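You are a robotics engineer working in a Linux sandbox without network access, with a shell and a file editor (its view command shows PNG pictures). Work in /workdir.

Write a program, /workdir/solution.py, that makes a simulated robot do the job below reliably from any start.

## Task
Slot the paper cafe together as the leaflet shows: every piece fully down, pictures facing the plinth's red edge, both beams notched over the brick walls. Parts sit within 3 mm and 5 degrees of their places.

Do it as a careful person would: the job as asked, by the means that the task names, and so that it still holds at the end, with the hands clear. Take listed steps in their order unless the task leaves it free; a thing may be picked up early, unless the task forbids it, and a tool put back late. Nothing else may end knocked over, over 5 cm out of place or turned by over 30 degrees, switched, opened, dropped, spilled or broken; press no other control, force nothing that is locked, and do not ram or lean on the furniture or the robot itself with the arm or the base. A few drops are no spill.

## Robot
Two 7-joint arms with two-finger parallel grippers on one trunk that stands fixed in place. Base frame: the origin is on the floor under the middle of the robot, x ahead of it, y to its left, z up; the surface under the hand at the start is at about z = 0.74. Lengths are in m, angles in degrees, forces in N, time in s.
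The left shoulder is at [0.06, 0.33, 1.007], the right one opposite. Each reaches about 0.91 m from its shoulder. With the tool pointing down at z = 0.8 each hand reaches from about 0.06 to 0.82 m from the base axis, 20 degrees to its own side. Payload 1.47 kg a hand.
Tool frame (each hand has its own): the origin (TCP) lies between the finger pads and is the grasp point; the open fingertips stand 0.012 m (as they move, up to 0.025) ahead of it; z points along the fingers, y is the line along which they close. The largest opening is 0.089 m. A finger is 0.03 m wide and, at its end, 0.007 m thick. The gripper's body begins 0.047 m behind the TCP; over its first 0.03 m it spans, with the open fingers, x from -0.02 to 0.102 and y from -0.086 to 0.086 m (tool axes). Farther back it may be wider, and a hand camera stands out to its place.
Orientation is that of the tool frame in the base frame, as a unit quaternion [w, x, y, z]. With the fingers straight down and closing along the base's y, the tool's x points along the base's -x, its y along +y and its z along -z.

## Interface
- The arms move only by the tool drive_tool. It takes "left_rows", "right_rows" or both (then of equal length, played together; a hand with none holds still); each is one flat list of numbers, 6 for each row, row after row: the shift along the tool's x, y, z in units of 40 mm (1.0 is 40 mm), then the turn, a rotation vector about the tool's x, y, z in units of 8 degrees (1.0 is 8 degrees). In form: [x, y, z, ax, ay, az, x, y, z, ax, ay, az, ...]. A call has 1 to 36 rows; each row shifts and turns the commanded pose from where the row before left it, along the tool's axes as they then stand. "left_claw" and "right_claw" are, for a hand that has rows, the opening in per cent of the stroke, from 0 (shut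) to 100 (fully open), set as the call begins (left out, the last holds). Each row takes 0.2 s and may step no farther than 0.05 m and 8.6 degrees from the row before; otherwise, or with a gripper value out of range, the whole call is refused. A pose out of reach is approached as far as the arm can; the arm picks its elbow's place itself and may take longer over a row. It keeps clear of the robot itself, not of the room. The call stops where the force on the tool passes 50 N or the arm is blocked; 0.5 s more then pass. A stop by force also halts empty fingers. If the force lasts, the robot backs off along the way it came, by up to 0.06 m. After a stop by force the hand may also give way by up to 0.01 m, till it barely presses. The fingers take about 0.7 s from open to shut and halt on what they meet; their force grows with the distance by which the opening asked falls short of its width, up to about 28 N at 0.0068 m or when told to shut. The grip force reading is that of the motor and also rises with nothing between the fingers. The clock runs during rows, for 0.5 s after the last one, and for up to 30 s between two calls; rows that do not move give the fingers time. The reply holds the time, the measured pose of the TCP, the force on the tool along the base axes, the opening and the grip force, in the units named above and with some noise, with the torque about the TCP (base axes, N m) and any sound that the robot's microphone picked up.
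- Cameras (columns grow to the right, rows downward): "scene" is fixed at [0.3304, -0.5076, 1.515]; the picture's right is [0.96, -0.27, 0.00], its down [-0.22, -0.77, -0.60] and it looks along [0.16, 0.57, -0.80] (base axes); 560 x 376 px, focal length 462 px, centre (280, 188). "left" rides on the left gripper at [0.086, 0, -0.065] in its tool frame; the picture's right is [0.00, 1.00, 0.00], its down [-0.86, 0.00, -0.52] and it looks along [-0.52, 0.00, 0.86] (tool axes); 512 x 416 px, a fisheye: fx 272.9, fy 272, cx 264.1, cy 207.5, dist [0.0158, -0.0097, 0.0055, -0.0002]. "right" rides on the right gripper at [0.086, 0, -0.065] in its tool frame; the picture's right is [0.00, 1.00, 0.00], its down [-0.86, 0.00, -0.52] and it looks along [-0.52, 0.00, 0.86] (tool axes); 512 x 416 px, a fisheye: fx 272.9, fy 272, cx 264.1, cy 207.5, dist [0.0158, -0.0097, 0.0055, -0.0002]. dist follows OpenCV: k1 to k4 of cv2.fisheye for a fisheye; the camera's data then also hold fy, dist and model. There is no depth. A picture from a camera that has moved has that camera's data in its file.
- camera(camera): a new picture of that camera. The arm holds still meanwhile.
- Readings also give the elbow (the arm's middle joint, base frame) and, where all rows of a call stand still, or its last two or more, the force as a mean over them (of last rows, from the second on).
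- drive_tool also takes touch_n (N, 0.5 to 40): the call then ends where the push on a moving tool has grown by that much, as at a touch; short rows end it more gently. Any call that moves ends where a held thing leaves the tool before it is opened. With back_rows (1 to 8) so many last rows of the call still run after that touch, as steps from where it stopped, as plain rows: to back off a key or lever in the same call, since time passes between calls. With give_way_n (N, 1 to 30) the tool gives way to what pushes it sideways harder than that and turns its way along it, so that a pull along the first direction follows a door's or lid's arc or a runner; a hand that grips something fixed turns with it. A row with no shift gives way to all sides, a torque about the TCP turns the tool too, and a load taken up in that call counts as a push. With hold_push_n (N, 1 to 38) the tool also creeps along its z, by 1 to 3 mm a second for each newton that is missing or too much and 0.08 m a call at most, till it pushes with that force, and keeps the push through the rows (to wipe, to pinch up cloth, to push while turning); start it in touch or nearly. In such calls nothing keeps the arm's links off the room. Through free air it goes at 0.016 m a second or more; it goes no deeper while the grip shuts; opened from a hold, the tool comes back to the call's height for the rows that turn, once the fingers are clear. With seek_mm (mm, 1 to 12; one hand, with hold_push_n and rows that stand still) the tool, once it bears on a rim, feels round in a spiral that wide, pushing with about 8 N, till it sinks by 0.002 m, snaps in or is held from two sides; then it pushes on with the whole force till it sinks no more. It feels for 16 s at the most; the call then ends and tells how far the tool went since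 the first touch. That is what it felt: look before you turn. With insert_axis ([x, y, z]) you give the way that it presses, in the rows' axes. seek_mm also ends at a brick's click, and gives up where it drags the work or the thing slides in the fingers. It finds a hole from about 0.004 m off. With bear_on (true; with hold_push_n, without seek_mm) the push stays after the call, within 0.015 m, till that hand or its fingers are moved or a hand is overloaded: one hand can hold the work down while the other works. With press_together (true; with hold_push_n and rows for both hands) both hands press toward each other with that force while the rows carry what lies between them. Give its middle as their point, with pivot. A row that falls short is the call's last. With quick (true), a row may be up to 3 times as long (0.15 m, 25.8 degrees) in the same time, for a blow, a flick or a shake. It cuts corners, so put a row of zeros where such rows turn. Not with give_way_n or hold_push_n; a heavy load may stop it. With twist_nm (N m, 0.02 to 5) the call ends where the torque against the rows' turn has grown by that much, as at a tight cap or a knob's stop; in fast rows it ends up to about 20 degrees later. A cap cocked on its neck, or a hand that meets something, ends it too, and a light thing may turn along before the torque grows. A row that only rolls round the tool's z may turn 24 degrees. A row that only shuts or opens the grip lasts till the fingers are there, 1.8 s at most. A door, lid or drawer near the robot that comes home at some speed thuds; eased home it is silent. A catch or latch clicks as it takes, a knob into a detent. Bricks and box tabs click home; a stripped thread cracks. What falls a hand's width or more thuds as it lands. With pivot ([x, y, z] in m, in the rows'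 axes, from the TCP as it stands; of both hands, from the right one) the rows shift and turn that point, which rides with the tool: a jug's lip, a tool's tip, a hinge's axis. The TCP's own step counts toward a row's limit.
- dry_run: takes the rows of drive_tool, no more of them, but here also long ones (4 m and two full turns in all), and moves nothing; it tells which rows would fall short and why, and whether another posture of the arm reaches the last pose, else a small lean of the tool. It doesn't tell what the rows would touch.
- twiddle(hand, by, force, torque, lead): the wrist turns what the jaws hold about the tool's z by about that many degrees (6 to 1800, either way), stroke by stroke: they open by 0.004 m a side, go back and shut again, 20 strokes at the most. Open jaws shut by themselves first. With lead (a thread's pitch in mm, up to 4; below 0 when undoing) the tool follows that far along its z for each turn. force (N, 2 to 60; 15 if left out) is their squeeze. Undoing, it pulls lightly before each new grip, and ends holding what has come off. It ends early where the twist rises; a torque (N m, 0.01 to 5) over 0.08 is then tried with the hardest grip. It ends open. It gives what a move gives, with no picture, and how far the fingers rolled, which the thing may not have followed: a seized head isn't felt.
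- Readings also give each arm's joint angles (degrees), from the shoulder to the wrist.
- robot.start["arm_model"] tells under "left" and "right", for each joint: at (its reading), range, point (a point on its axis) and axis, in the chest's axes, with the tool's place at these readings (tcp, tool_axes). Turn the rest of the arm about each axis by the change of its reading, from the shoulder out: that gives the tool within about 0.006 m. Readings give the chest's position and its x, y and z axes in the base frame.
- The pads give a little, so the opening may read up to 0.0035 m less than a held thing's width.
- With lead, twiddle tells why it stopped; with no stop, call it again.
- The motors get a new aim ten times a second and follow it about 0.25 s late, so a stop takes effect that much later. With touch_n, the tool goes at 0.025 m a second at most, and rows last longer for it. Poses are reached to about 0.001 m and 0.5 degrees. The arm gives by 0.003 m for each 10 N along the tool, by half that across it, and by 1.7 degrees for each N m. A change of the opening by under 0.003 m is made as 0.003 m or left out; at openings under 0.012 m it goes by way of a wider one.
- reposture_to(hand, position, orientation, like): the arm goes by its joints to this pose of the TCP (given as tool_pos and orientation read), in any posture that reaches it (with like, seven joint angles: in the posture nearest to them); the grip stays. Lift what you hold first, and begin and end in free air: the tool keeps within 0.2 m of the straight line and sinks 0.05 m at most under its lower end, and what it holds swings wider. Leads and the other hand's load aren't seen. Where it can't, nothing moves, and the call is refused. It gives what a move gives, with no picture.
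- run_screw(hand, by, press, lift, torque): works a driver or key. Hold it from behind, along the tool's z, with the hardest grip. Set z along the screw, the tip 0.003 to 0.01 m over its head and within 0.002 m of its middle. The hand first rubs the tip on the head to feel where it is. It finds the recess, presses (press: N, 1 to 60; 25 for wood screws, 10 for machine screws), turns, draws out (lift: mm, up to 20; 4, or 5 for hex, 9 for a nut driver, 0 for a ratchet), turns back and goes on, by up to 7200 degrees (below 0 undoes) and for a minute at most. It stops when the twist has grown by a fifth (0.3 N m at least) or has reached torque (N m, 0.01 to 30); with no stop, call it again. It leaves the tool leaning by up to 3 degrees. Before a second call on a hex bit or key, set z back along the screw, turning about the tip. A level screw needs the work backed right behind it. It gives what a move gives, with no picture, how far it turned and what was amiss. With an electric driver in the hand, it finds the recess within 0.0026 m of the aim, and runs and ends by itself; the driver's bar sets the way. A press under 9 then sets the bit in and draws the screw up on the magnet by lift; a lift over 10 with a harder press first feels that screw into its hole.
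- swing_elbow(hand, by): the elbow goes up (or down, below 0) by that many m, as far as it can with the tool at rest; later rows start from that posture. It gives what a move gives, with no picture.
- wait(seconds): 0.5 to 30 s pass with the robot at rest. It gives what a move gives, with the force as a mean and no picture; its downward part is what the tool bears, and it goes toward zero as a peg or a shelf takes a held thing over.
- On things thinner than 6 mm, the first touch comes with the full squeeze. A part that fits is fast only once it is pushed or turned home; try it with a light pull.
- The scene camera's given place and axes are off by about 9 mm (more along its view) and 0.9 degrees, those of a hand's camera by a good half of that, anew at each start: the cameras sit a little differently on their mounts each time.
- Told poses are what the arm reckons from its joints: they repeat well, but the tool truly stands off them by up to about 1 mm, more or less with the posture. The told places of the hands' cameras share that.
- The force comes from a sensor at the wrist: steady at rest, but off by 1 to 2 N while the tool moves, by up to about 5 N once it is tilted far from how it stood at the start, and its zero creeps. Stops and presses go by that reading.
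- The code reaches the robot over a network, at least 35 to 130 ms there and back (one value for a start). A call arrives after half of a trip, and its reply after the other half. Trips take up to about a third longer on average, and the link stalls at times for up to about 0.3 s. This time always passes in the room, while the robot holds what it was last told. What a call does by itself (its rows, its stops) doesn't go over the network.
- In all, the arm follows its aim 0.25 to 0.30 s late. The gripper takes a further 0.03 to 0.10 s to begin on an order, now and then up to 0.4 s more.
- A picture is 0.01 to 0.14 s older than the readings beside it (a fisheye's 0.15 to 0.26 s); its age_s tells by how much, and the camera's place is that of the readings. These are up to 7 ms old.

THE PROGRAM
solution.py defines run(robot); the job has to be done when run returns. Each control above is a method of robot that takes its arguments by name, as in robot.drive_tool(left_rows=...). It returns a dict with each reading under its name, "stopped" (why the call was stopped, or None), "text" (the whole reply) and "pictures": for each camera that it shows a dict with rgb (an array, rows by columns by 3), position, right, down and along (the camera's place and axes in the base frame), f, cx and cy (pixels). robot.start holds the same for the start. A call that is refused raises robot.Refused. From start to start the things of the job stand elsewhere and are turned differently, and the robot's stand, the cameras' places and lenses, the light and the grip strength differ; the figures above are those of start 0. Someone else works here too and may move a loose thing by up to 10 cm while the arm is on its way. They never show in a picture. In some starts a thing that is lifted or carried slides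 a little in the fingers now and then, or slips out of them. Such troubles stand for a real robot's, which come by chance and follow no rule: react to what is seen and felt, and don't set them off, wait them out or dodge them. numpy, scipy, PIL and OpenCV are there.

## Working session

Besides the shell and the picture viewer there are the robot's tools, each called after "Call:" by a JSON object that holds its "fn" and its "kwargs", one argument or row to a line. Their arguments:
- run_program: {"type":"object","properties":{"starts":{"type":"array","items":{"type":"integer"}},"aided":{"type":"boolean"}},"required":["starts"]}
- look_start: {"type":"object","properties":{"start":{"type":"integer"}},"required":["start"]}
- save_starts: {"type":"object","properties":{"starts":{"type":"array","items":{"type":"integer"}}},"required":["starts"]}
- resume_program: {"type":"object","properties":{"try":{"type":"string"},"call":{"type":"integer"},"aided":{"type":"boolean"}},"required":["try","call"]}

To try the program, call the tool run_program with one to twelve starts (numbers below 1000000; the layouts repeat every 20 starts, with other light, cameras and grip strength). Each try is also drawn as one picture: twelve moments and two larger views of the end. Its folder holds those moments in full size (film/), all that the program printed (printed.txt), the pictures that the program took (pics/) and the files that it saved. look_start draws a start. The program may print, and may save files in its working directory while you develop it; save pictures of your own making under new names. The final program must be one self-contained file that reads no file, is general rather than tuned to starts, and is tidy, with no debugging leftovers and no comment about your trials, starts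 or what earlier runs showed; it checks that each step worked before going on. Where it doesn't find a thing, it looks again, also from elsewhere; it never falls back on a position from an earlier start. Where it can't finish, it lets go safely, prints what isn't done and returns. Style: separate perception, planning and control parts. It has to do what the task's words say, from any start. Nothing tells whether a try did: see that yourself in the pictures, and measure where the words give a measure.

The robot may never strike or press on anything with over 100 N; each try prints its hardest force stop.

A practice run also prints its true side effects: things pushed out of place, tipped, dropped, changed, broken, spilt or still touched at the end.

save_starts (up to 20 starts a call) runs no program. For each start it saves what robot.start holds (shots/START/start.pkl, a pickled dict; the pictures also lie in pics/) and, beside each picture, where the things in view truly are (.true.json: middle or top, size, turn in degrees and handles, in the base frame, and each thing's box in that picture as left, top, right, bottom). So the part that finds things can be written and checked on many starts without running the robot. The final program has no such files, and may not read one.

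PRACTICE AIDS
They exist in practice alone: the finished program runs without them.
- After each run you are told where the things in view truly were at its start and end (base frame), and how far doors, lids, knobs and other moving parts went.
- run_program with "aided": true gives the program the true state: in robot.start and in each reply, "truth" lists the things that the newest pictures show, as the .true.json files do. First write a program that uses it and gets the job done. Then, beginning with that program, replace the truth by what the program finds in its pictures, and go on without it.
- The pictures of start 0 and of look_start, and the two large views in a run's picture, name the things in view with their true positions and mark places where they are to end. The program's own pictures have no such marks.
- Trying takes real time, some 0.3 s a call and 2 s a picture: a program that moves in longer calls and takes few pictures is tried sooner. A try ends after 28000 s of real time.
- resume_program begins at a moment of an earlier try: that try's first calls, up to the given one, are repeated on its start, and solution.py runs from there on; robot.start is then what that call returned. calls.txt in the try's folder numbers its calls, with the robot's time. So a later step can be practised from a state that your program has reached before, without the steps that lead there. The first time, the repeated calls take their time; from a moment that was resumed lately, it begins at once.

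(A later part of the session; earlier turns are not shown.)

```bash
cd /workdir; sed -n 1,270p src/4_*.py
```

```text
# ---------------------------------------------------------------------------------------------
# Planning: the robot's shape and reach, paths, viewpoints and grasps
# ---------------------------------------------------------------------------------------------

FULL_GAP, HANDOVER_GAP, FORWARD_GAP, GRASP_GAP, RELEASE_GAP, PAD = 89, 24, 21, 18, 12, 15.3
UPPER_ARM, FOREARM, WRIST_OFFSET, HAND_LENGTH = 297, 351, 76, 247
SAG, LIFT, HOVER, STANDOFF, PUSH_GAP = 26, 42, 32, 80, 3
DETOUR = 14  # the cost of a grasp that only serves to lay a piece down elsewhere


def fingertip(gap):
    """How far the fingertips stand ahead of the tool's origin: they swing on an arc as they open."""
    return np.sqrt(50 ** 2 - ((gap - FORWARD_GAP) / 2) ** 2) - 24.8


PALM = [box((-36, 40), (-52, 52), (-155, -47)), box((-58, -30), (-21, 21), (-122, -80)),
        box((74, 114), (-21, 21), (-100, -60)), box((38, 95), (-10, 10), (-132, -88)),
        box((-48, 48), (-48, 48), (-290, -155))]
SLEEVE = [box((-48, 48), (-48, 48), (-FOREARM, 40))]


def finger_solids(sweep=0):
    """The finger on the tool's y side, about the middle of its pad's tip, with the room that it sweeps inwards."""
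    return [box((-PAD, PAD), (-sweep, thick), (-back, -front))
            for thick, front, back in ((7, 0, 12), (12, 12, 42), (20, 42, 47), (31, 47, 54), (47, 54, 85))]


def finger_poses(gap, shut_to):
    """Both fingers at a gap, as far forward as they come while they shut to a smaller one."""
    pose = shift(y=gap / 2, z=fingertip(np.clip(FORWARD_GAP, shut_to, gap)))
    return pose, spin(z=180) @ pose


def hand_solids(gap, shut_to=None):
    shut_to = gap if shut_to is None else shut_to
    finger = finger_solids((gap - shut_to) / 2)
    return [solid for pose in finger_poses(gap, shut_to) for solid in moved(pose, finger)] + PALM


def hand_room(tools, gap, shut_to, obstacles):
    """The room round hands that each have a pose and a gap of their own, up to 4 mm."""
    parts = [(tools @ pose, finger_solids()) for pose in finger_poses(gap, shut_to)] + [(tools, PALM)]
    room = np.full(len(tools), 4.0)
    for poses, solids in parts:
        free = room > 0
        room[free] = np.minimum(room[free], gaps(poses[free], solids, obstacles, 4).min((1, 2), initial=4))
    return room


def forearm(shoulder, tools):
    """The forearm's pose (at the wrist, z away from the raised elbow) and how far the arm is stretched."""
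    axis = tools[..., :3, 2]
    above_hand, elbow = tools[..., :3, 3] - HAND_LENGTH * axis, shoulder + 200 * UP
    for _ in range(2):
        wrist = above_hand - WRIST_OFFSET * unit(across(above_hand - elbow, axis))
        stretch, span = norm(wrist - shoulder, axis=-1, keepdims=True), unit(wrist - shoulder)
        along = np.clip((stretch ** 2 + UPPER_ARM ** 2 - FOREARM ** 2) / (2 * stretch), -UPPER_ARM, UPPER_ARM)
        elbow = shoulder + span * along + unit(across(UP, span)) * np.sqrt(UPPER_ARM ** 2 - along ** 2)
    return frame(wrist, swing_to(UP, unit(wrist - elbow))), stretch[..., 0]


def strain(shoulder, tools, spare=1):
    """How awkward tool poses are for an arm: infinite beyond its limits, less some room to spare."""
    pose, stretch = forearm(shoulder, tools)
    x, y, z = np.moveaxis((pose[..., None, :3, 2] @ tools[..., :3, :3])[..., 0, :], -1, 0)
    roll_room, bend = np.degrees(abs(np.arctan2(y, -x))), np.degrees(np.arccos(np.clip(z, -1, 1)))
    tilt = np.degrees(np.arccos(np.clip(-tools[..., 2, 2], -1, 1)))
    possible = ((stretch < 642 - 8 * spare) & (stretch > 170 + 20 * spare) & (roll_room > 8 + 10 * spare)
                & (bend > 12 + 8 * spare) & (bend < 150 - 10 * spare) & (tilt < 105))
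    crossing = np.maximum(abs(tools[..., 1, 3] - shoulder[1]) - 300, 0)
    cost = (tilt / 45) ** 2 + np.maximum(stretch - 570, 0) / 80 + np.maximum(40 - roll_room, 0) / 50 + crossing / 300
    return np.where(possible, cost, np.inf)


def within_reach(shoulder, tool):
    """The pose, drawn towards the shoulder as far as that is needed."""
    towards = unit(across(shoulder - tool[:3, 3], UP))
    poses = frame(np.arange(0, 200, 8)[:, None] * towards) @ tool
    return poses[np.argmax(forearm(shoulder, poses)[1] < 630)]


def glide(shoulder, waypoints, step, turn):
    """Poses along waypoints, the first left out. The hand never rolls through the stop of its last joint."""
    tools = np.array(waypoints)
    swing = swing_to(-UP, tools[:, :3, 2])
    camera_side = (frame(turn=-swing) @ tools)[:, :2, 0]
    elbow_side = (frame(turn=-swing) @ forearm(shoulder, tools)[0])[:, :2, 2]
    stop = np.degrees(np.arctan2(elbow_side[:, 1], elbow_side[:, 0]))
    yaw = stop + (np.degrees(np.arctan2(-camera_side[:, 1], -camera_side[:, 0])) - stop) % 360
    states, legs = np.column_stack([tools[:, :3, 3], swing, yaw]), []
    for start, end, length in zip(states, states[1:], np.broadcast_to(step, len(states) - 1)):
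        change = end - start
        count = int(max(norm(change[:3]) / length, (norm(change[3:6]) + abs(change[6])) / turn)) + 1
        leg = np.linspace(start, end, count + 1)[1:]
        legs.append(nudge(leg[:, :6]) @ spin(z=leg[:, 6]) @ DOWN)
    return legs


# tool: its pose on the piece as it closes; grip: the same once closed; gap and width: the opening before and
# after; bite: how far the fingers overlap the piece; pitch: how far they turn it; lever: how far it reaches out
Grasp = namedtuple('Grasp', 'tool grip gap width bite pitch lever cost')


def face_grasps(art, angles, pitches):
    """Grasps by the two faces, from some angles round the outline. Pitched ones scoop under an edge."""
    points, grasps = art.points[::7, :2], []
    for angle in angles:
        inward = -vector(np.sin(np.radians(angle)), np.cos(np.radians(angle)))
        sideways = vector(inward[1], -inward[0])
        deep, wide = points @ inward, (points - points.mean(0) * (0, 1)) @ sideways
        for offset in np.arange(-96, 97, 6 if art.width < 100 else 12):
            band = deep[abs(wide - offset) < PAD - 1]
            if not wide.min() + 4 < offset < wide.max() - 4:
                continue
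            spot = inward * band.min() + sideways * (offset + points.mean(0)[1] * sideways[1])
            edge = frame((*spot, 0), (0, 0, 180 - angle)) @ spin(x=-90)
            for bite, pitch, roll in itertools.product((6, 9, *range(13, 38, 4)), pitches, (0, 180)):
                area = (band < band.min() + bite).sum() * 7 / art.SCALE ** 2
                if area > max(100, 9 * bite) and (not pitch or bite in (6, 9, 13)):
                    slope, lever = np.radians(pitch), deep.max() - band.min()
                    gap = GRASP_GAP + 4 * round(bite * np.tan(abs(slope)) / 4)
                    aside = np.sign(pitch) * (gap - THICKNESS * np.cos(slope)) / 2
                    cost = 10 / np.sqrt(bite) + 25 / np.sqrt(area) + abs(pitch) / 15 + abs(offset) / 25
                    grasps.append((edge, roll, aside, gap, bite, pitch, lever, cost))
    edge, roll, aside, gap, bite, pitch, lever, cost = map(np.array, zip(*grasps))
    rolled, ahead = edge @ spin(z=roll), bite - fingertip(gap)
    return Grasp(rolled @ spin(x=pitch) @ shift(y=aside, z=ahead), rolled @ shift(z=ahead),
                 gap, np.full(len(gap), THICKNESS), bite, pitch, lever, cost)


def edge_grasps(art, pose, count=30000):
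    """Pinches across two opposite edges of a cutout at a pose: square to its face, or more or less from above."""
    def often_zero(spread):
        return RANDOM.normal(0, spread, count) * (RANDOM.random(count) < 0.6)

    anchor, (roll, margin) = RANDOM.integers(len(art.outline), size=count), RANDOM.choice((0, 1), (2, count))
    heading, face = 5 * np.round(art.outward[anchor] / 5), shift(z=THICKNESS / 2 * np.sign(pose[2, 2]))
    square = face @ frame(art.outline[anchor], vector(0, 0, heading - 90)) @ spin(y=180 * (pose[2, 2] > 0))
    ahead, aside, below = -(pose @ square)[:, 2, :3].T
    lean = (np.degrees(np.arctan2(ahead, below)) + often_zero(25)) * (RANDOM.random(count) < 0.8)
    tip = np.clip(often_zero(12) - np.degrees(np.arcsin(aside)) * RANDOM.random(count), -30, 30)
    tips = square @ spin(x=tip) @ spin(y=lean) @ shift(RANDOM.uniform(-13, 13, count), 0, 1.2 + abs(often_zero(8)))
    x, y, z = np.moveaxis(carry(np.float32(inv(tips) @ face), np.float32(art.outline)), -1, 0)
    along = carry(np.float32(inv(square)), np.float32(art.outline))[..., 0]
    facing = np.cos(np.radians(np.float32(art.outward - heading[:, None])))
    covered, nearby, sides = (abs(x) < PAD - 1) & (z < -1), (abs(x) < PAD + 2) & (z < 2), []
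    for side in (1, -1):
        outermost = (side * y).max(-1, where=covered, initial=-999)
        touching = covered & (side * y > outermost[:, None] - 0.8) & (side * facing > 0.93)
        touching &= (side * y).max(-1, where=nearby, initial=-999)[:, None] < outermost[:, None] + 1.5
        sides.append([outermost, *(values.max(-1, where=touching, initial=-999) for values in (-z, along, -along))])
    (high, low), bites, ends, starts = np.moveaxis(sides, 0, 1)
    bite, contact, margin = bites.min(0), ends.min(0) + starts.min(0), 2.5 + 3.5 * margin
    width = np.clip(high + low + THICKNESS * np.sin(np.radians(abs(tip))), 0, FULL_GAP)
    tool = tips @ shift(0, (high - low) / 2, -fingertip(width)) @ spin(z=180 * roll)
    off_centre = abs(carry(inv(square), art.balance)[:, 0, 0] - (ends.min(0) - starts.min(0)) / 2)
    cost = (3 + 2 / np.sqrt(np.clip(bite, 1, 7)) + 12 / (np.maximum(contact, 0) + 5) + 5 / margin + width / 80
            + off_centre * (0.03 + art.width * art.height / 1e5) + abs(tip) / 20 + abs(lean) / 40)
    grasps = Grasp(tool, tool, np.minimum(width + 2 * margin, FULL_GAP), width, bite, 0 * bite, abs(along).max(-1), cost)
    return pick_out(grasps, (width > 10) & (width < FULL_GAP - 6) & (bite > 1) & (contact > -0.1 * width))


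def pick_out(grasps, index):
    return Grasp(*(field[index] for field in grasps))


def cheapest(costs, most=None):
    """The indices of the finite costs, the lowest first."""
    return np.argsort(costs)[:np.isfinite(costs).sum()][:most]


def batches(costs, size):
    order = cheapest(costs)
    return [order[first:first + size] for first in range(0, len(order), size)]


def approach(tools, grasps):
    """The poses from which a hand closes in on grasps: one well back, one just outside the piece's edge."""
    entry = tools @ along_piece(grasps, -grasps.bite - 5)
    return entry @ shift(z=-np.maximum(20 - grasps.bite, 7)), entry


def along_piece(grasps, distance):
    """A tool's shift towards the middle of the piece that it is to take."""
    slope = np.radians(grasps.pitch)
    return shift(y=distance * np.sin(slope), z=distance * np.cos(slope))


def scoop(tool, grasp):
    """Tool poses that tip a piece up about its far edge until it lies along the fingers."""
    angles = np.radians(grasp.pitch) * np.array([1, 0.75, 0.5, 0.25, 0])
    y, z = np.sin(angles[0]) - np.sin(angles), np.cos(angles[0]) - np.cos(angles)
    return tool @ shift(y=grasp.lever * y[1:], z=grasp.lever * z[1:])


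class Scene:
    """All that is known to stand on the table."""

    def __init__(self):
        self.pieces = cafe_pieces()
        self.kit = kit_solids(self.pieces)
        self.unsurveyed = [box((x - 10, x + 10), (y - half, y + half), (BOARD_TOP, 100)) for x, y, half in RAILS]

    def others(self, but):
        return [piece for piece in self.pieces if piece is not but and piece.pose is not None]

    def missing(self):
        return [piece for piece in self.pieces if piece.pose is None]

    def piece_solids(self, but=None):
        return [solid for piece in self.others(but) for solid in moved(piece.pose, piece.art.solids)]

    def solids(self, but=None):
        return [TABLE, *self.kit, *self.piece_solids(but)]

    def obstacles(self, but=None):
        return [*self.solids(but), LEAFLET, *self.unsurveyed]

    def drawn(self, but=None):
        return [*self.kit, *(moved(piece.pose, [piece.art.drawn])[0] for piece in self.others(but))]


def load_solids(arm):
    return moved(inv(arm.grip), arm.held.art.solids) if arm.held else []


def arm_solids(shoulder, tool, hand):
    return moved(tool, hand) + moved(forearm(shoulder, tool)[0], SLEEVE)


class Planner:
    """Plans for arms in a scene. It reads the arms' state and moves nothing."""

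    def __init__(self, scene):
        self.scene, self.grasp_sets = scene, {}

    def room(self, arm, tools, movers, mind_other=True):
        """For each tool pose, how much room each part has beyond its margin from each obstacle."""
        rooms = [gaps(tools, movers, [*self.scene.obstacles(), *arm.columns], 8) - 5]
        if mind_other:
            other = arm.other
            parts = arm_solids(other.shoulder, other.pose, hand_solids(other.gap) + load_solids(other))
            rooms += [gaps(tools, movers, parts, 24) - 20, gaps(forearm(arm.shoulder, tools)[0], SLEEVE, parts, 24) - 20]
        return np.concatenate([room.reshape(len(tools), -1) for room in rooms], 1)

    def routes(self, arm, goal, gap):
        """Free ways to a goal, the lowest first. A carried piece is given room to sag in the fingers."""
        start, load = arm.pose, load_solids(arm)
        sagged = [solid for part in (0.5, 1) for solid in moved(frame(-start[2, :3] * SAG * part), load)]
        movers = hand_solids(max(gap, arm.gap), min(gap, arm.gap)) + load + sagged
        if self.room(arm, goal[None], hand_solids(gap) + load).min() < -19:
            return
        allowed = np.minimum(self.room(arm, np.array([start, goal]), movers).min(0), 0) - 0.5
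        for way in self.ways(arm, start, goal):
            way = [pose for before, pose in zip([start, *way], way) if pose is goal or sum(apart(before, pose)) > 1]
            tools = np.concatenate(glide(arm.shoulder, [start, *way], 8, 4))
            if np.isfinite(strain(arm.shoulder, tools[2:], 0)).all() and (self.room(arm, tools, movers) > allowed).all():
                yield way

    @staticmethod
    def ways(arm, start, goal):
        def lifted(pose, height):
            return within_reach(arm.shoulder, shift(z=max(height - pose[2, 3], 0)) @ pose)

        yield [goal]
        yield [goal @ shift(z=-STANDOFF), goal]
        for rise in (0, 15, 35, 60, 90, 130):
            height = max(start[2, 3], goal[2, 3]) + rise
```

```bash
cd /workdir; sed -n 270,520p src/4_*.py
```

```text
            height = max(start[2, 3], goal[2, 3]) + rise
            first, last = lifted(start, height), lifted(goal, height)
            low = lifted(start, start[2, 3] + 12)
            for lane in goal[0, 3] + np.array([0, -20, 20, -45, 45] if arm.held else []):
                entry = frame((lane - goal[0, 3], start[1, 3] - goal[1, 3], 0)) @ last
                yield [first, within_reach(arm.shoulder, entry), shift(x=lane - goal[0, 3]) @ last, last, goal]
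            yield [first, last, goal]
            yield [low, first, last, goal]
        yield [start @ shift(z=-STANDOFF), goal @ shift(z=-STANDOFF), goal]
        for last in (lifted(goal, 200), goal @ shift(z=-STANDOFF)):
            yield [lifted(start, 200), arm.home, last, goal]

    def viewpoints(self, arm, points, faces, distance, gap, near=None, earlier=(), but=None):
        """Tool poses from which the arm's camera sees the points, and the plinth if it can; the best first.
        Faces are the directions that the points are best seen from; earlier cameras are kept away from."""
        count, middle, near = 8000, points.mean(0), arm.pose if near is None else near
        turns = frame(turn=RANDOM.normal(size=(count, 3)) * (22, 22, 0)) @ spin(z=RANDOM.uniform(0, 360, count))
        sight = unit(vector(*RANDOM.uniform(-0.5, 0.5, (2, count)), 1)) * RANDOM.uniform(*distance, (count, 1))
        tools = turns @ DOWN
        tools[:, :3, 3] = middle - (tools @ arm.mount @ frame(sight))[:, :3, 3]
        tools[0] = arm.pose
        cameras = (tools @ arm.mount)[:, :3, 3]
        bearing, away = unit(cameras - middle), norm(cameras - middle, axis=-1)
        quality = ((1 + (bearing @ np.transpose(faces)).max(-1)) / 2) ** 3 * np.minimum(distance[0] / away, 1)
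        for camera in earlier:
            quality *= np.minimum(norm(bearing - unit(camera - middle), axis=-1) / 0.8, 1)
        travel, turn = apart(near, tools)
        cost = 0.12 * strain(arm.shoulder, tools) + travel / 2000 + turn / 1200
        roomy, free = moved(np.eye(4), hand_solids(gap, 0) + load_solids(arm), 5), []
        for batch in batches(cost - quality, 400):
            free += list(batch[self.room(arm, tools[batch], roomy).min(-1) > 0])
            if len(free) > 150:
                break
        if not free:
            return []
        tools, hand = tools[free], hand_solids(gap) + load_solids(arm)
        blocking = self.scene.solids(but) + moved(arm.other.pose, hand_solids(arm.other.gap), 2)
        corners = vector(*combinations(range(-3, 5), range(-5, 6, 2)), 0.1) * SQUARE
        seen, chequer = (visible(arm.mount, tools, spots, hand, blocking) for spots in (points, corners))
        share = seen.mean(-1) / max(seen.mean(-1).max(), 0.05)
        chequer &= unit(cameras[free, None] - corners)[..., 2] > 0.45
        bonus = np.minimum(chequer.sum(-1) / 16, 1) * (0.3 if norm(middle[:2]) < 130 else 0.1)
        return tools[np.argsort(cost[free] - quality[free] * share ** 2 - bonus)][:20]

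    def grasps_of(self, art, pose=None):
        """The grasps that can seat a cutout or, given its pose, all those that can pick it up."""
        def fitting(grasps):
            return pick_out(grasps, gaps(grasps.grip, PALM, art.solids, 5).min((1, 2)) > 4)

        if art not in self.grasp_sets:
            self.grasp_sets[art] = [fitting(face_grasps(art, angles, pitches)) for angles, pitches in (
                (range(-30, 31, 10), [0]), (range(0, 360, 15), (0, 15, -15, 28, -28, 38, -38, 48, -48)))]
        seating, every = self.grasp_sets[art]
        return seating if pose is None else Grasp(*map(np.concatenate, zip(every, fitting(edge_grasps(art, pose)))))

    def seating(self, arm, piece, grips, margin=1.5):
        """For each grip: the cost of seating the piece with it (infinite if that can't be done), and the seat."""
        costs = np.full((len(piece.seats), len(grips)), np.inf)
        for cost, seat in zip(costs, piece.seats):
            tools = seat @ grips
            high = shift(z=piece.depth + HOVER) @ tools
            cost[:] = np.maximum(strain(arm.shoulder, tools), strain(arm.shoulder, high))
            cost += 1.5 * (seat is not piece.seat and not piece.art.tab)
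            cost += np.where((abs(grips[:, 2, 1]) > 0.99) & (grips[:, 1, 2] < -0.7), 0, np.inf)
            cost += np.maximum(abs((grips @ shift(z=12))[:, 0, 3]) - max(piece.art.tab / 2, 12), 0) / 8
            index = np.nonzero(np.isfinite(cost))[0]
            for pose in (tools, tools @ shift(z=-25), high):
                if len(index):
                    room = gaps(pose[index], hand_solids(RELEASE_GAP), self.scene.obstacles(piece), 4).min((1, 2))
                    cost[index] += np.where(room > margin, (4 - room) / 8, np.inf)
        return costs.min(0), np.array(piece.seats)[costs.argmin(0)]

    def reaching(self, arm, piece, pose, grasps):
        """For each grasp: the cost of taking the piece at a pose with it, infinite if the hand doesn't fit."""
        tools, obstacles = pose @ grasps.tool, self.scene.obstacles(piece)
        (before, entry), after = approach(tools, grasps), shift(z=LIFT) @ tools
        cost = np.max([strain(arm.shoulder, poses) for poses in (tools, before, after)], 0)
        for poses, gap in ((tools, grasps.gap), (tools, grasps.width), (entry, grasps.gap), (before, grasps.gap),
                           (before @ shift(z=-STANDOFF / 2), grasps.gap), (after, grasps.width)):
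            free = np.isfinite(cost)
            room = hand_room(poses[free], gap[free], grasps.width[free], obstacles)
            cost[free] += np.where(room > 0.2, (4 - room) / 8, np.inf)
        return cost

    def takeovers(self, taker, piece, grips, widths, margin, most):
        """Up to so many grasps that can seat a piece, and their costs for each grip of the hand that gives it."""
        grasps = self.grasps_of(piece.art)
        cost = grasps.cost + self.seating(taker, piece, grasps.grip)[0]
        index = RANDOM.permutation(np.nonzero(np.isfinite(cost))[0])
        index = index[np.argsort(grasps.bite[index] > 17, kind='stable')][:most]
        swept = [Solid(shift(z=-STANDOFF / 2) @ solid.pose, solid.half + (0, 0, STANDOFF / 2))
                 for solid in hand_solids(HANDOVER_GAP, THICKNESS)]
        givers = (inv(grasps.tool[index]) @ grips[:, None]).reshape(-1, 4, 4)
        shut, room = np.repeat(widths, len(index)), np.full(len(givers), 4.0)
        for gap in (shut, np.minimum(shut + RELEASE_GAP, FULL_GAP)):
            free = room > margin
            room[free] = np.minimum(room[free], hand_room(givers[free], gap[free], shut[free], swept))
        crowding = np.where(room > margin, (4 - room) / 2, np.inf).reshape(len(grips), len(index))
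        return pick_out(grasps, index), cost[index] + crowding

    def takeover(self, giver):
        """The grasps with which the other hand can take over the piece that a hand holds, the best first."""
        grasps, (cost,) = self.takeovers(giver.other, giver.held, giver.grip[None], [giver.gap], 1, 2000)
        return pick_out(grasps._replace(cost=cost), cheapest(cost))

    def grasp(self, arms, piece):
        """The best arm and grasp for a piece: one that can seat it, else one to hand it over or to move it with."""
        options = []
        for direct in (True, False):
            grasps = self.grasps_of(piece.art, None if direct else piece.pose)
            for arm in arms:
                options += itertools.islice(self.grasp_options(arm, piece, grasps, direct), 8)
            if options and min(option[0] for option in options) < 9:
                break
        return min(options, key=lambda option: option[0])[1:] if options else None

    def grasp_options(self, arm, piece, grasps, direct):
        """Possible grasps with their costs, roughly the best first. Those like one that has failed cost more."""
        tools, best = piece.pose @ grasps.tool, np.inf
        own_cost = grasps.cost + strain(arm.shoulder, tools)
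        for failed in piece.failed_grasps:
            distance, angle = apart(failed, tools)
            own_cost += 3 * np.exp(-distance / 25 - angle / 30)
        for index in batches(own_cost, 600):
            if own_cost[index[0]] + 5 * (not direct) > best:
                return
            cost = own_cost[index] + self.reaching(arm, piece, piece.pose, pick_out(grasps, index))
            kept = cheapest(cost)[::1 if direct else 1 + np.isfinite(cost).sum() // 50]
            batch, cost = pick_out(grasps, index[kept]), cost[kept]
            onward, seats = self.seating(arm, piece, batch.grip)
            onward += apart(piece.pose @ batch.grip, seats @ batch.grip)[1] / 400
            if not direct:
                takeovers = self.takeovers(arm.other, piece, batch.grip, batch.width, 3.5, 80)[1]
                onward = np.minimum(onward, 2 + takeovers.min(-1, initial=DETOUR))
            for i in cheapest(cost + onward, 1):
                best = min(best, cost[i] + onward[i])
                yield cost[i] + onward[i], arm, pick_out(batch, i)

    def pushes(self, arm, piece, count=8000):
        """Ways to push a lying piece along with the shut fingertips, which may rake it with the hand leaning ahead.
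        For each: its cost, the tool's first pose, the tool's step and the piece's, which may be uphill."""
        rim, obstacles = carry(piece.pose, piece.art.outline), self.scene.obstacles(piece)
        heading, aside, length, rake = RANDOM.uniform((0, -20, 5, -30), (360, 20, 50, 40), (count, 4)).T
        lines = frame(carry(piece.pose, piece.art.balance)[0], vector(0, 0, heading)) @ shift(y=aside)
        (broadside, roll), rake = RANDOM.integers(2, size=(2, count)), np.maximum(rake, 0)
        (ahead, wide), (x, y, z) = np.where(broadside, [[7], [PAD]], [[PAD], [7]]), carry(inv(lines), rim).T
        first = np.where(abs(y) < wide + 2, x, np.inf).argmin(0), np.arange(count)
        edges = lines @ shift(x[first] - PUSH_GAP - rake / 20, 0, z[first] - 0.8) @ spin(y=rake)
        tools = edges @ shift(x=-ahead, z=fingertip(0)) @ spin(z=90 * broadside + 180 * roll) @ DOWN
        steps, slides = lines[:, :3, 0] * (length[:, None] + PUSH_GAP), lines[:, :3, 0] * length[:, None]
        slides[:, 2] = np.clip(across(slides, piece.pose[:3, 2])[:, 2], 0, 12)
        cost = np.where(abs(y[first]) < wide - 2, np.maximum(abs(y[first] + aside) - 3, 0) / 5, np.inf)
        raised = rim[::3] + 2 * UP
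        least = np.minimum(distance_to(obstacles, raised), 1.5) - 0.7
        for part in np.linspace(0, 1, 12):
            free = np.isfinite(cost)
            poses, points = frame(part * steps[free]) @ tools[free], raised + part * slides[free, None]
            fits = (hand_room(poses, 0, 0, obstacles) > 0.2) & (distance_to(obstacles, points) > least).all(-1)
            cost[free] += np.where(fits, strain(arm.shoulder, poses) / 12, np.inf)
        best = cheapest(cost - length / 15 + RANDOM.uniform(0, 4, count), 50)
        return zip(cost[best], tools[best], steps[best], slides[best])

    def push(self, arms, piece):
        """The arm, its first pose and its step, for a push to where the piece can be picked up, or else far."""
        normal, rim = piece.pose[:3, 2] * np.sign(piece.pose[2, 2]), carry(piece.pose, piece.art.rim)
        foot = rim[rim[:, 2].argmin()]
        flat = frame(foot, swing_to(normal, UP)) @ frame(-foot) @ piece.pose
        grasps, options = self.grasps_of(piece.art, flat), []
        for arm in arms:
            handy = pick_out(grasps, cheapest(grasps.cost + 3 * strain(arm.shoulder, flat @ grasps.tool), 3000)[::2])
            for cost, tool, step, slide in self.pushes(arm, piece):
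                fallen = frame(slide * (1, 1, 0)) @ flat
                falls = distance_to(self.scene.solids(piece), carry(fallen, piece.art.rim)).min() > 0
                taking = handy.cost + self.reaching(arm, piece, fallen if falls else frame(slide) @ piece.pose, handy)
                options.append((cost + min(taking.min(initial=np.inf), 25 - norm(step) / 10), arm, tool, step))
        return min(options, key=lambda option: option[0])[1:] if options else None

    def resting_places(self, arm, count=6000):
        """Tool poses that lay the arm's load as flat as can be on an open part of the board, the best first.
        A wall is too wide to be pinched, so it is laid on the rails, where a finger can get under it."""
        art, obstacles = arm.held.art, self.scene.obstacles()
        floor = BOARD_TOP if min(art.width, art.height) < FULL_GAP else RAIL_TOP
        tools = frame(turn=RANDOM.normal(size=(count, 3)) * (30, 30, 0)) @ spin(z=RANDOM.uniform(0, 360, count)) @ DOWN
        loads, spots = tools @ inv(arm.grip), vector(*RANDOM.uniform((-115, -280), (90, 280), (count, 2)).T, floor)
        rims = carry(loads, art.rim)
        lowest = np.minimum(rims[..., 2].min(1) - THICKNESS, -fingertip(arm.gap) - 6)
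        offsets = spots - vector(*rims.mean(1)[:, :2].T, lowest)
        tools, footprints = frame(offsets) @ tools, (rims + offsets[:, None]) * (1, 1, 0) + (0, 0, floor + 4)
        beside = [solid for solid in obstacles if carry(solid.pose, [solid.half, -solid.half])[:, 2].max() > floor + 4]
        cost = strain(arm.shoulder, tools) / 3 + 6 * (1 - abs(loads[:, 2, 2]))
        cost -= np.minimum(distance_to(beside, footprints).min(-1), 25) / 5
        for index in batches(cost, 300):
            fits = hand_room(tools[index], min(arm.gap + 12, FULL_GAP), arm.gap, obstacles) > 1
            yield from tools[index[fits]]

    def meetings(self, giver, taker):
        """Pairs of tool poses at which one hand can take a piece over from the other, the best first."""
        count, piece = 12000, giver.held
        grasps = self.takeover(giver)
        if not len(grasps.cost):
            return
        grasps = pick_out(grasps, np.minimum(RANDOM.geometric(0.12, count), len(grasps.cost)) - 1)
        between = (giver.shoulder + taker.shoulder) / 2 * (1, 1, 0)
        middles = between + RANDOM.uniform((270, -130, 60), (480, 130, 220), (count, 3))
        poses = frame(middles, Rotation.random(count, RANDOM).as_rotvec(degrees=True)) @ inv(piece.art.centre)
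        gives, takes = poses @ giver.grip, poses @ grasps.tool
        spread = (forearm(giver.shoulder, gives)[0] - forearm(taker.shoulder, takes)[0])[:, 1, 3] * giver.side
        cost = grasps.cost + np.maximum(250 - spread, 0) / 60 + middles[:, 2] / 150
        for arm, tools in ((giver, gives), (taker, takes)):
            cost += np.maximum(strain(arm.shoulder, tools, 2.5), strain(arm.shoulder, tools @ shift(z=-STANDOFF), 1))
        cost += apart(giver.pose, gives)[1] / 200
        for i in cheapest(cost, 150):
            holding, taking = hand_solids(giver.gap) + load_solids(giver), hand_solids(HANDOVER_GAP)
            if (self.room(giver, gives[i, None], moved(np.eye(4), holding, 20), False).min() > 0
                    and self.room(taker, takes[i, None], moved(np.eye(4), taking, 15), False).min() > 0
                    and gaps(np.eye(4)[None], arm_solids(giver.shoulder, gives[i], PALM[-1:]),
                             arm_solids(taker.shoulder, takes[i], PALM[-1:])).min() > 35):
                yield gives[i], takes[i]


def visible(mount, tools, points, hand, blocking):
    """Which points the camera on a hand sees from each tool pose."""
    x, y, z = np.moveaxis(carry(inv(tools @ mount), points), -1, 0)
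    seen = (np.hypot(x, y) < 1.15 * z) & (abs(y) < 0.8 * z)
    for solids, origins, spots in ((hand, mount[:3, 3], carry(inv(tools), points)),
                                   (blocking, (tools @ mount)[:, None, :3, 3], points)):
        rays, distance = unit(spots - origins), norm(spots - origins, axis=-1)
        for solid in solids:
            seen &= strike(solid, origins, rays)[0] > distance - 2
    return seen


def next_poke(misses):
    """Where (along and across a slot) to try next: the spot most likely to fit, given where it didn't."""
    play, spots = np.array([1.3, 0.4]), vector(*combinations(np.arange(-2, 2.1, 0.25), np.arange(-4, 4.1, 0.4)))
    odds = np.exp(-0.5 * norm(spots / (0.65, 1.5), axis=-1) ** 2)

    def fits(at):
        return np.prod(1 / (1 + np.exp((abs(spots - at) - 1) / 0.2)), -1)

    for miss in misses:
        odds *= 1 - 0.9 * fits(miss / play)
    return max(spots, key=lambda spot: odds @ fits(spot)) * play
```

```bash
cd /workdir; cat src/5_*.py
```

```text
# ---------------------------------------------------------------------------------------------
# Control: one arm's moves, each checked against its readings
# ---------------------------------------------------------------------------------------------

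CLEAR_HEIGHT, ARM_ERROR = 230, np.array([0.8, 0.8, 0.8, 0.3, 0.3, 0.3])
POSTURE = [0, -30, 0, 135, 0, 70, -130]


class Setback(Exception):
    """A step did not work. What is known of the scene has been updated, and the job can go on."""


class Shortfall(Setback):
    """An arm met nothing, but did not get where it was sent."""


class Brush(Setback):
    """Empty fingers lost touch with something, which the robot takes for a dropped load."""


class Arm:
    """An arm with its hand and camera. Poses are in the kit's frame, as this arm's own camera finds it."""

    def __init__(self, robot, name, readings):
        self.robot, self.name, self.readings = robot, name, readings
        self.side = 1 if name == 'left' else -1
        self.other, self.held, self.grip, self.width = None, None, None, 0
        self.kit, self.chest = np.eye(4), frame(np.multiply(readings['chest position'], 1000))
        self.mount = inv(self.measured()) @ View(robot.start['pictures'][name]).told
        self.take_bearings()

    def read(self, key):
        return np.array(self.readings[f'{self.name}_{key}'], float)

    def measured(self):
        turn = Rotation.from_quat(np.roll(self.read('orientation'), -1)).as_rotvec(degrees=True)
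        return frame(1000 * self.read('tool_pos'), turn)

    def take_bearings(self):
        """Rows count from the commanded pose, which isn't told: aim is an estimate of it, doubt its variance."""
        self.aim, self.doubt = self.measured(), 1.0

    def follow_kit(self, seen):
        """Takes over a sighting of the kit. What this arm's own errors can't explain holds for the other arm too."""
        change = six_of(seen) * (1, 1, 1, 0, 0, 1)
        excess = (change - np.clip(change, -ARM_ERROR, ARM_ERROR)) * (1, 1, 0, 0, 0, 1)
        self.kit, self.other.kit = self.kit @ nudge(change), self.other.kit @ nudge(excess)

    @property
    def pose(self):
        return inv(self.kit) @ self.measured()

    @property
    def gap(self):
        return 1000 * float(self.read('finger_gap'))

    @property
    def load(self):
        """The pose of the piece in the hand."""
        return self.pose @ inv(self.grip)

    @property
    def pinching(self):
        """Whether the piece in the hand is held by its edges."""
        return self.width > 2 * THICKNESS

    @property
    def shoulder(self):
        return (inv(self.kit) @ self.chest @ shift(60, 330 * self.side))[:3, 3]

    @property
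    def home(self):
        return inv(self.kit) @ self.chest @ frame((310, 370 * self.side, 30), (0, 0, 30 * self.side)) @ DOWN

    @property
    def columns(self):
        return moved(inv(self.kit) @ self.chest, [box((-20, 140), (250 * side, 410 * side), (-300, 100)) for side in (1, -1)])

    def rows(self, waypoints, step, turn=8.3, pause=1):
        at, rows = inv(self.kit) @ self.aim, []
        for leg in glide(self.shoulder, [at, *waypoints], step, turn):
            steps = six_of(inv(np.concatenate([at[None], leg[:-1]])) @ leg) / (40, 40, 40, 8, 8, 8)
            rows, at = [*rows, *steps, *np.zeros((pause, 6))], leg[-1]
        return rows

    def can_follow(self, waypoints):
        try:
            reply = self.robot.dry_run(**{f'{self.name}_rows': np.ravel(self.rows(waypoints, 150, 40, 0)).tolist()})
        except self.robot.Refused:
            return False
        return 'fall short' not in reply['text']

    def play(self, rows, gap=None, touch=None):
        """Plays rows. Returns whether they ended at a touch; raises Setback at any other stop that matters."""
        claw = None if gap is None else min(100 * gap / FULL_GAP, 100)
        options = {name: value for name, value in ((f'{self.name}_claw', claw), ('touch_n', touch)) if value is not None}
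        for first in range(0, len(rows), 36):
            options[f'{self.name}_rows'] = np.ravel(rows[first:first + 36]).tolist()
            before = self.gap
            self.readings.update(self.robot.drive_tool(**options))
            stopped = self.readings['stopped'] or ''
            if stopped:
                self.take_bearings()
            if self.held and (self.gap < max(1.2, before - 6) or 'left the tool' in stopped):
                self.check_load()
            if 'left the tool' in stopped:
                raise Brush(f'the {self.name} fingers brushed something')
            if stopped and not (touch and 'was asked' in stopped):
                raise Setback(f'the {self.name} arm was stopped: {stopped}')
            if stopped:
                return True
        return False

    def check_load(self):
        """Lets the fingers settle after they have lost their hold, and tells what has become of the piece."""
        self.readings.update(self.robot.wait(seconds=0.7))
        self.take_bearings()
        if self.gap > 1.8:
            raise Setback('it has turned in the fingers')
        self.held.lose(self.load)
        self.held = None
        raise Setback('it slipped out of the fingers')

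    def drive(self, waypoints, step=45, gap=None, touch=None, pressing=False):
        """Goes through waypoints and makes sure that it has arrived. Returns whether it stopped at a touch."""
        if self.play(self.rows(waypoints, step, pause=0 if touch else 1), gap, touch):
            return True
        goal, before = self.kit @ waypoints[-1], self.aim
        distance, angle = apart(goal, self.measured())
        self.aim = goal
        if distance > (8 if pressing else 3) or angle > 3:
            self.take_bearings()
            raise Shortfall(f'the {self.name} arm fell short of its goal')
        if not pressing:
            self.doubt += (apart(before, goal)[0] / 150) ** 2
            trust = self.doubt / (self.doubt + 1)
            self.aim = goal @ nudge(trust * six_of(inv(goal) @ self.measured()))
            self.doubt *= 1 - trust
        return False

    def step_by(self, offset, step, **options):
        return self.drive([frame(offset) @ inv(self.kit) @ self.aim], step, **options)

    def set_gap(self, gap):
        try:
            self.play(np.zeros((4, 6)), gap)
        except Brush:
            self.play(np.zeros((3, 6)), gap)

    def close_in(self, tool, grasp):
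        """Brings the open fingers round a piece, gently. Returns whether they got there."""
        if grasp.width > THICKNESS:
            return self.feel_down(tool, grasp)
        if grasp.pitch:
            return self.scoop_up(tool, grasp)
        return not self.drive([tool], 5, touch=6) or apart(tool, self.pose)[0] < max(2, grasp.bite / 3)

    def feel_down(self, tool, grasp):
        """Sets the fingertips beside a flat piece, so that they just skim what it lies on as they shut."""
        advance = fingertip(max(grasp.width, min(grasp.gap, FORWARD_GAP))) - fingertip(grasp.gap)
        path = tool @ shift(z=np.array([-5, advance + 3]))
        if self.drive(list(path), (4, 1.3), touch=4, pressing=True) and advance > 1.2:
            self.step_by((0.7 - advance) * tool[:3, 2], 2, pressing=True)
        return (inv(tool) @ self.pose)[2, 3] > -grasp.bite - 1.5

    def push(self, tool, step):
        """Sets the shut fingertips down beside a piece, just clear of what it lies on, and pushes it along."""
        touched = self.drive(list(shift(z=np.array([5, -2.5])) @ tool), (5, 1.3), touch=3, pressing=True)
        self.step_by((0, 0, 0.8 if touched else 2), 2, pressing=True)
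        self.step_by(step, 3, touch=4, pressing=True)
        self.drive([frame(-PUSH_GAP * unit(step)) @ self.pose, shift(z=HOVER) @ self.pose], 10)

    def scoop_up(self, tool, grasp):
        """Slides one finger under an edge, clamps the edge, and tips the piece up until it lies along the fingers."""
        entry = approach(tool, grasp)[1]
        if self.drive([entry], 2, touch=4, pressing=True):
            if apart(entry, self.pose)[0] > 4:
                return False
            self.step_by(-tool[:3, 2], 2, pressing=True)
        self.drive([self.pose @ along_piece(grasp, grasp.bite + 8)], 2, touch=4, pressing=True)
        self.set_gap(0)
        if self.gap < 1.8:
            return False
        self.drive(list(scoop(self.pose, grasp)), 6)
        return True

    def close_on(self, piece, grip, width):
        self.set_gap(0)
        if not max(1.8, width - 6) < self.gap < 1.06 * width + 2:
            return False
        self.held, self.grip, self.width, piece.pose = piece, grip, self.gap, None
        return True

    def release(self, gap):
        self.held = None
        self.set_gap(gap)

    def wound_up(self):
        return (abs(self.read('joint angles') - POSTURE)[[0, 2, 4]] > 50).any()

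    def rise(self):
        """Goes straight up until it is clear of all that stands on the table."""
        self.play(self.rows([shift(z=max(CLEAR_HEIGHT - self.pose[2, 3], 0)) @ self.pose], 15))
        self.take_bearings()
        if self.pose[2, 3] < CLEAR_HEIGHT - 40:
            raise Setback(f'the {self.name} arm cannot rise')

    def unfold(self):
        """Goes home by its joints, into the elbow-up posture that the planner assumes."""
        home = self.kit @ self.home
        self.readings.update(self.robot.reposture_to(
            hand=self.name, position=(home[:3, 3] / 1000).tolist(), like=POSTURE,
            orientation=np.roll(Rotation.from_matrix(home[:3, :3]).as_quat(), 1).tolist()))
        self.take_bearings()

    def view(self):
        view = View(self.robot.camera(camera=self.name)['pictures'][self.name])
        view.pose = self.pose @ self.mount
        return view

    def lower(self, seat, path, step, touch):
        """Takes the held piece through poses relative to its seat, until it touches. Returns where its foot is."""
        self.drive(list(seat @ np.array(path) @ self.grip), step, touch=touch, pressing=True)
        return (inv(seat) @ self.load)[:3, 3]

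    def insert(self, seat):
        """Feels the held piece's tab into its slot. Returns whether it has gone down."""
        misses = []
        for _ in range(5):
            along, over = next_poke(misses)
            above, inside, beyond = shift(along, np.array([TAB_DEPTH + 4, 6, -5]), over)
            if misses:
                self.drive([seat @ above @ self.grip], 10)
            foot = self.lower(seat, [above, inside, beyond], (5, 1.3, 2), 4.5)
            if 2 < foot[1] < TAB_DEPTH - 3:
                foot = self.lower(seat, [beyond], 1.3, 7)
            if foot[1] < 4.5:
                return foot[1] > -3.5
            misses.append(foot[[0, 2]])
        return False

    def straddle(self, seat, tops):
        """Notches the held beam over two walls whose tops stand off along it. The first wall is caught with the
        beam tilted and drawn into line with the second; then both are stood upright. Returns whether it is down."""
        (first, second), tilt = tops, spin(z=-3)
        path = [shift(first, 2 * NOTCH_DEPTH + 7) @ tilt, shift(first, 8.5) @ tilt, shift(second, 8.5) @ tilt,
                shift(second, 4), shift(0, 3), shift(0, -5)]
        foot = self.lower(seat, path, (5, 2, 2, 1.3, 1.5, 1.5), 3.5)
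        if 2 < foot[1] < 4.5 or abs(foot[0]) > 1 and foot[1] < 4.5:
            foot = self.lower(seat, [shift(0, foot[1]), path[-1]], 1.3, 6)
        return -3.5 < foot[1] < 4.5
```

```bash
cd /workdir; sed -n 1,280p src/6_*.py
```

```text
# ---------------------------------------------------------------------------------------------
# The job
# ---------------------------------------------------------------------------------------------

ATTEMPTS, FRONT = 30, unit(np.array([-1, 0, 0.85]))
PLINTH_PLAY, CAMERA_PLAY = np.array([2, 2, 1, 0.2, 0.2, 0.3]), np.array([8, 8, 8, 1.5, 1.5, 1.5])
CALIBRATION_POSES = [  # x, y, z, yaw and pitch of the left tool; the right one's are their mirror image
    (-70, 90, 130, 10, -20), (10, 0, 150, 25, 0), (-90, 10, 120, 85, 0), (20, 20, 120, 95, 0),
    (-20, 60, 100, 110, 22), (-30, -20, 120, 135, -18), (-30, 90, 130, 170, 0), (-10, 0, 120, 200, 15)]


def face_sides(art, pose):
    """Directions to look at a piece from: before its print, somewhat from above and from the robot's side."""
    normals = [pose[:3, 2], -pose[:3, 2]] if art.both_sides else [pose[:3, 2]]
    return unit(np.array(normals) + (-0.25, 0, 0.7))


class Builder:
    def __init__(self, robot):
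        self.robot, self.scene = robot, Scene()
        self.planner, self.kit_swatch = Planner(self.scene), kit_swatch(self.scene.kit)
        readings = dict(robot.start)
        self.arms = left, right = Arm(robot, 'left', readings), Arm(robot, 'right', readings)
        left.other, right.other = right, left

    # Getting about

    def travel(self, arm, goal, gap=None):
        """Takes a free way to a goal. Fingers open widely only once they are there."""
        on_the_way = arm.gap if gap is None or gap > arm.gap + 8 else gap
        for way in itertools.islice(self.planner.routes(arm, goal, on_the_way), 5):
            if arm.can_follow(way):
                try:
                    arm.drive(way, 30 if arm.held else 45, gap if on_the_way == gap else None)
                except Shortfall:
                    return False
                if gap not in (None, on_the_way):
                    arm.set_gap(gap)
                return True
        return False

    def go(self, arm, goal, gap=None):
        if not self.travel(arm, goal, gap):
            self.park(arm)
            if not self.travel(arm, goal, gap):
                raise Setback(f'the {arm.name} arm finds no free way')

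    def park(self, arm, make_room=True):
        """Takes an arm home, and unwinds it if its joints have drifted."""
        if apart(arm.pose, arm.home)[0] > 20 and not self.travel(arm, arm.home):
            if make_room:
                self.park(arm.other, False)
            if not self.travel(arm, arm.home):
                arm.rise()
                arm.unfold()
        if arm.wound_up():
            arm.unfold()

    # Looking

    def look(self, arm, sought=None):
        """A picture, set against the scene without the sought piece. It also keeps track of the plinth."""
        view = arm.view()
        kit = fit_plinth(view, np.eye(4), PLINTH_PLAY, 3)
        if kit is not None:
            view.pose = inv(kit) @ view.pose
            arm.follow_kit(kit)
        view.hands = [solid for each in self.arms for solid in moved(each.pose, hand_solids(each.gap), 1.5)]
        view.expect(self.scene.drawn(sought))
        return view

    def aim_camera(self, arm, sought, points, faces, distance, gap=FULL_GAP, near=None, earlier=()):
        """Moves the camera to where it sees the points well."""
        cameras, gap = [view.pose[:3, 3] for view in earlier], None if arm.held else gap
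        for _ in range(2):
            for goal in self.planner.viewpoints(arm, points, faces, distance, gap or arm.gap, near, cameras, sought):
                if sum(apart(goal, arm.pose)) < 0.1 and arm.gap > (gap or 0) - 3 or self.travel(arm, goal, gap):
                    return
            self.park(arm, False)
        raise Setback(f'the {arm.name} camera finds no place to look from')

    def observe(self, arm, sought, *where, **options):
        self.aim_camera(arm, sought, *where, **options)
        view = self.look(arm, sought)
        loose = [(each.load, each.held) for each in self.arms if each.held]
        loose += [(sought.last_pose if sought.pose is None else sought.pose, sought)] if sought else []
        if view.misfit([solid for pose, piece in loose for solid in moved(pose, piece.art.solids, 8)]) > 0.15:
            self.relocate(arm)
        return view

    def relocate(self, arm):
        """Looks at the whole board from high over the red edge, in case it has been moved."""
        views, points = [], vector(*combinations((-110, -60, 0), (-180, -60, 0, 60, 180)), 1)
        while len(views) < 3:
            self.aim_camera(arm, None, points, [FRONT], (300, 380), earlier=views)
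            views.append(arm.view())
            rough = find_kit(self.kit_swatch, views, np.eye(4), 130, 25)
            kit = fit_plinth(views[-1], level(rough.pose), 2 * PLINTH_PLAY, 5)
            if kit is not None and rough.sure(0):
                arm.follow_kit(level(kit))
                if apart(kit, np.eye(4))[0] < 3:
                    return
                raise Setback('the board has been moved')

    def observe_piece(self, arm, piece, pose, nearest=150, **options):
        nearest = max(nearest, 1.2 * piece.art.width)
        faces = options.pop('faces', face_sides(piece.art, pose))
        points = carry(pose, piece.art.rough.points[::2])
        if piece is arm.other.held:
            points = points[distance_to(moved(arm.other.pose, hand_solids(0), 2), points) > 0]
        else:
            points = points[np.argsort(points[:, 2])[len(points) // 3:]]
        return self.observe(arm, piece, points, faces, (nearest, nearest + 100), **options)

    def locate_kit(self):
        """Finds the kit roughly, in the first pictures or else from other lookouts."""
        def pictures():
            yield from self.robot.start['pictures'].values()
            yield self.robot.camera(camera='scene')['pictures']['scene']
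            for arm, ahead in itertools.product(self.arms, (0, 150)):
                arm.drive([shift(ahead, -arm.side * 200, 30) @ arm.home @ spin(y=-15, z=arm.side * 25)])
                yield self.robot.camera(camera=arm.name)['pictures'][arm.name]
                arm.drive([arm.home])

        table = frame((500, 0, 740 - TABLE_TOP))
        for picture in pictures():
            found = find_kit(self.kit_swatch, [View(picture)], table, 260, 180)
            if found.sure(0):
                for arm in self.arms:
                    arm.kit = found.pose
                return
        raise Setback('the plinth is nowhere to be seen')

    def calibrate(self, arm):
        """Learns from views of the plinth how the camera sits on the hand, and where the kit is."""
        sightings, told = [], arm.mount
        for number, (x, y, z, yaw, pitch) in enumerate(2 * CALIBRATION_POSES):
            if number >= len(CALIBRATION_POSES) and len(sightings) >= 7:
                break
            goal = frame((x, arm.side * y, z + 30 * (number // len(CALIBRATION_POSES))), (0, 0, arm.side * yaw)) @ spin(y=pitch) @ DOWN
            if not self.travel(arm, within_reach(arm.shoulder, goal), RELEASE_GAP):
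                continue
            view = arm.view()
            rough = find_kit(self.kit_swatch, [view], np.eye(4), *((8, 1) if sightings else (130, 25)))
            kit = fit_plinth(view, rough.pose, CAMERA_PLAY, 5)
            if kit is not None and rough.sure(0):
                view.pose = inv(kit) @ view.pose
                sightings.append((arm.measured(), inv(view.pose)))
                arm.mount, arm.kit = calibrate(told, arm.kit @ level(kit), sightings)
        if len(sightings) < 5:
            raise Setback(f'the {arm.name} camera does not see the plinth well enough')

    def survey(self):
        """Finds the pieces in the rails, and any others wherever they are."""
        for arm in self.arms:
            self.park(arm.other)
            self.calibrate(arm)
            arm.other.kit = arm.other.kit if arm.side < 0 else arm.kit
        views = []
        while len(views) < 8 and self.scene.missing():
            for arm in self.arms[::-1]:
                self.park(arm.other)
                for ahead in (True, False):
                    rails = [(x, y, half) for x, y, half in RAILS if y * arm.side >= 0 and (x > 0) == ahead]
                    points = np.array([(x, y + along, 10) for x, y, half in rails for along in np.linspace(-half, half, 9)])
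                    views.append(self.observe(arm, None, points, [FRONT], (220, 300), earlier=views[:-3]))
            self.identify(views)
        for piece in self.scene.missing():
            self.attempt(self.search, piece)
        self.scene.unsurveyed = []

    def identify(self, views):
        """Tells which piece stands where in the rails, the largest first."""
        for piece in sorted(self.scene.missing(), key=lambda piece: -len(piece.art.points)):
            found = find_in_rails(piece.art, views, moved(np.eye(4), self.scene.piece_solids(), 2))
            if found.sure():
                piece.pose = found.pose
        left, right = self.brick_walls()
        if left.pose is not None and right.pose is not None and left.pose[1, 3] < right.pose[1, 3]:
            left.pose, right.pose = right.pose, left.pose

    def brick_walls(self):
        return [piece for piece in self.scene.pieces if 'brick' in piece.name]

    def under_beam(self, piece):
        """Whether a piece is a wall that cannot be lifted without pulling a beam off."""
        beams = [each for each in self.scene.pieces if not each.art.tab and each.near_seat(each.pose, 20, 20)]
        return bool(beams) and piece in self.brick_walls() and piece.near_seat(piece.pose, 15, 15)

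    def search(self, piece):
        """Looks for a piece that may lie anyhow: where it was last known, then all over the board."""
        known, last = self.scene.unsurveyed, piece.middle(piece.last_pose) * (1, 1, 0)
        patches = sorted(vector(*combinations((-70, 100), (-250, 0, 250)), 0), key=lambda patch: norm(patch - last))
        keep_out = box((-110, 110), (-110, 110), (0, min(max(piece.art.width, piece.art.height), 125)))
        try:
            for around in (last, *patches):
                self.scene.unsurveyed = known + moved(frame(around), [keep_out])
                self.search_patch(piece, around, -0.05 if around is last else 0.05)
                if piece.pose is not None:
                    return
        finally:
            self.scene.unsurveyed = known
        piece.attempts += ATTEMPTS // 3
        raise Setback('it is nowhere to be seen')

    def search_patch(self, piece, around, least_gain):
        """Looks at a patch from all sides, then closely at what may be the piece or another one that is missing."""
        arm, views = min(self.free_arms(), key=lambda arm: norm(arm.shoulder - around)), []
        self.park(arm.other)
        for size, nearest, sides in ((30, 180, [FRONT]), *3 * [(70, 230, unit(COMPASS + 0.85 * UP))]):
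            area = around + vector(*combinations((-size, 0, size), (-size, 0, size)), 10)
            views.append(self.observe(arm, piece, area, sides, (nearest, nearest + 80), earlier=views))
        self.recheck(views, around)
        while piece.pose is None:
            hint = self.find(piece, views, around, 130, piece.last_pose)
            if hint.gain < least_gain:
                return
            faces, wide = unit(np.array([hint.pose[:3, 2], -hint.pose[:3, 2]]) + 0.5 * UP), len(views)
            for _ in range(2):
                views.append(self.observe_piece(arm, piece, hint.pose, faces=faces, earlier=views[wide:]))
            rivals = [each for each in self.scene.missing() if each.art is not piece.art and each is not arm.other.held]
            sightings = {each: self.find(each, views, piece.middle(hint.pose), 60, hint.pose)
                         for each in (piece, *rivals)}
            best = max(sightings, key=lambda each: sightings[each].gain)
            if not sightings[best].sure(0.6):
                return
            best.pose = sightings[best].pose

    def find(self, piece, views, around, radius, hint):
        """Sights a piece at rest in any pose, in those parts of some views where its background is known."""
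        for view in views:
            view.expect(self.scene.drawn())
            view.depth *= view.familiar
        slots = [each.slot for each in self.scene.pieces if each.art.tab]
        return find_anywhere(piece.art, views, moved(np.eye(4), self.scene.solids(), -0.3), slots, around, radius, hint)

    def recheck(self, views, around):
        """Gives up the poses of those pieces near a place that the views show to be gone."""
        for piece in self.scene.others(None):
            if norm(piece.middle(piece.pose)[:2] - around[:2]) < 150:
                for view in views:
                    view.expect(self.scene.drawn(piece))
                found = find_near(piece.art, views, piece.pose, (3, 0, 1, 2 * LEAN, 0, 0))
                if found.cover > 0.25 and found.likeness < 0.3:
                    piece.lose(piece.pose)

    def measure_grip(self, arm, near=None):
        """Has the other camera see how the piece lies in the hand: it may have slid down."""
        piece, pose, own = arm.held, arm.load, self.look(arm)
        faces = face_sides(piece.art, pose) if near is None else np.array([pose[:3, 2], -pose[:3, 2]])
        views = [own] if arm.pinching else []
        for widened in (1, 1, 1, 3, 3):
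            views.append(self.observe_piece(arm.other, piece, shift(z=-5) @ arm.load, 170, faces=faces, near=near,
                                            earlier=views[arm.pinching:][-2:]))
            if self.fit_grip(arm, views, widened):
                return
        self.set_down(arm)
        raise Setback('it cannot be made out in the hand')

    @staticmethod
    def fit_grip(arm, views, widened):
        """A piece that is held by its faces can slide down; one that is pinched by its edges can swing."""
        pads = arm.grip @ shift(z=fingertip(arm.width) - 5)
        pads[2, 3] = 0
        if arm.pinching:
            guesses, doubt = arm.load @ pads @ spin(y=np.arange(0, 360, 20)) @ inv(pads), (6, 6, 3, 8, 8, 8)
            height = carry(guesses, arm.held.art.balance)[:, 0, 2]
            guesses = guesses[height <= height[0]]
        else:
            guesses = frame(np.arange(0, 30, 4)[:, None] * across(-UP, arm.load[:3, 2])) @ arm.load
            doubt = (4, 4, 0, 0, 0, 6)
        found = find_near(arm.held.art, views, guesses, widened * np.array(doubt), frame(pads[:3, 3]), 4)
        if sure := found.sure(0.05, max(0.6 - 0.07 * len(views), 0.39)):
            arm.grip = inv(found.pose) @ arm.pose
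        return sure

    @staticmethod
    def check(piece, views):
```

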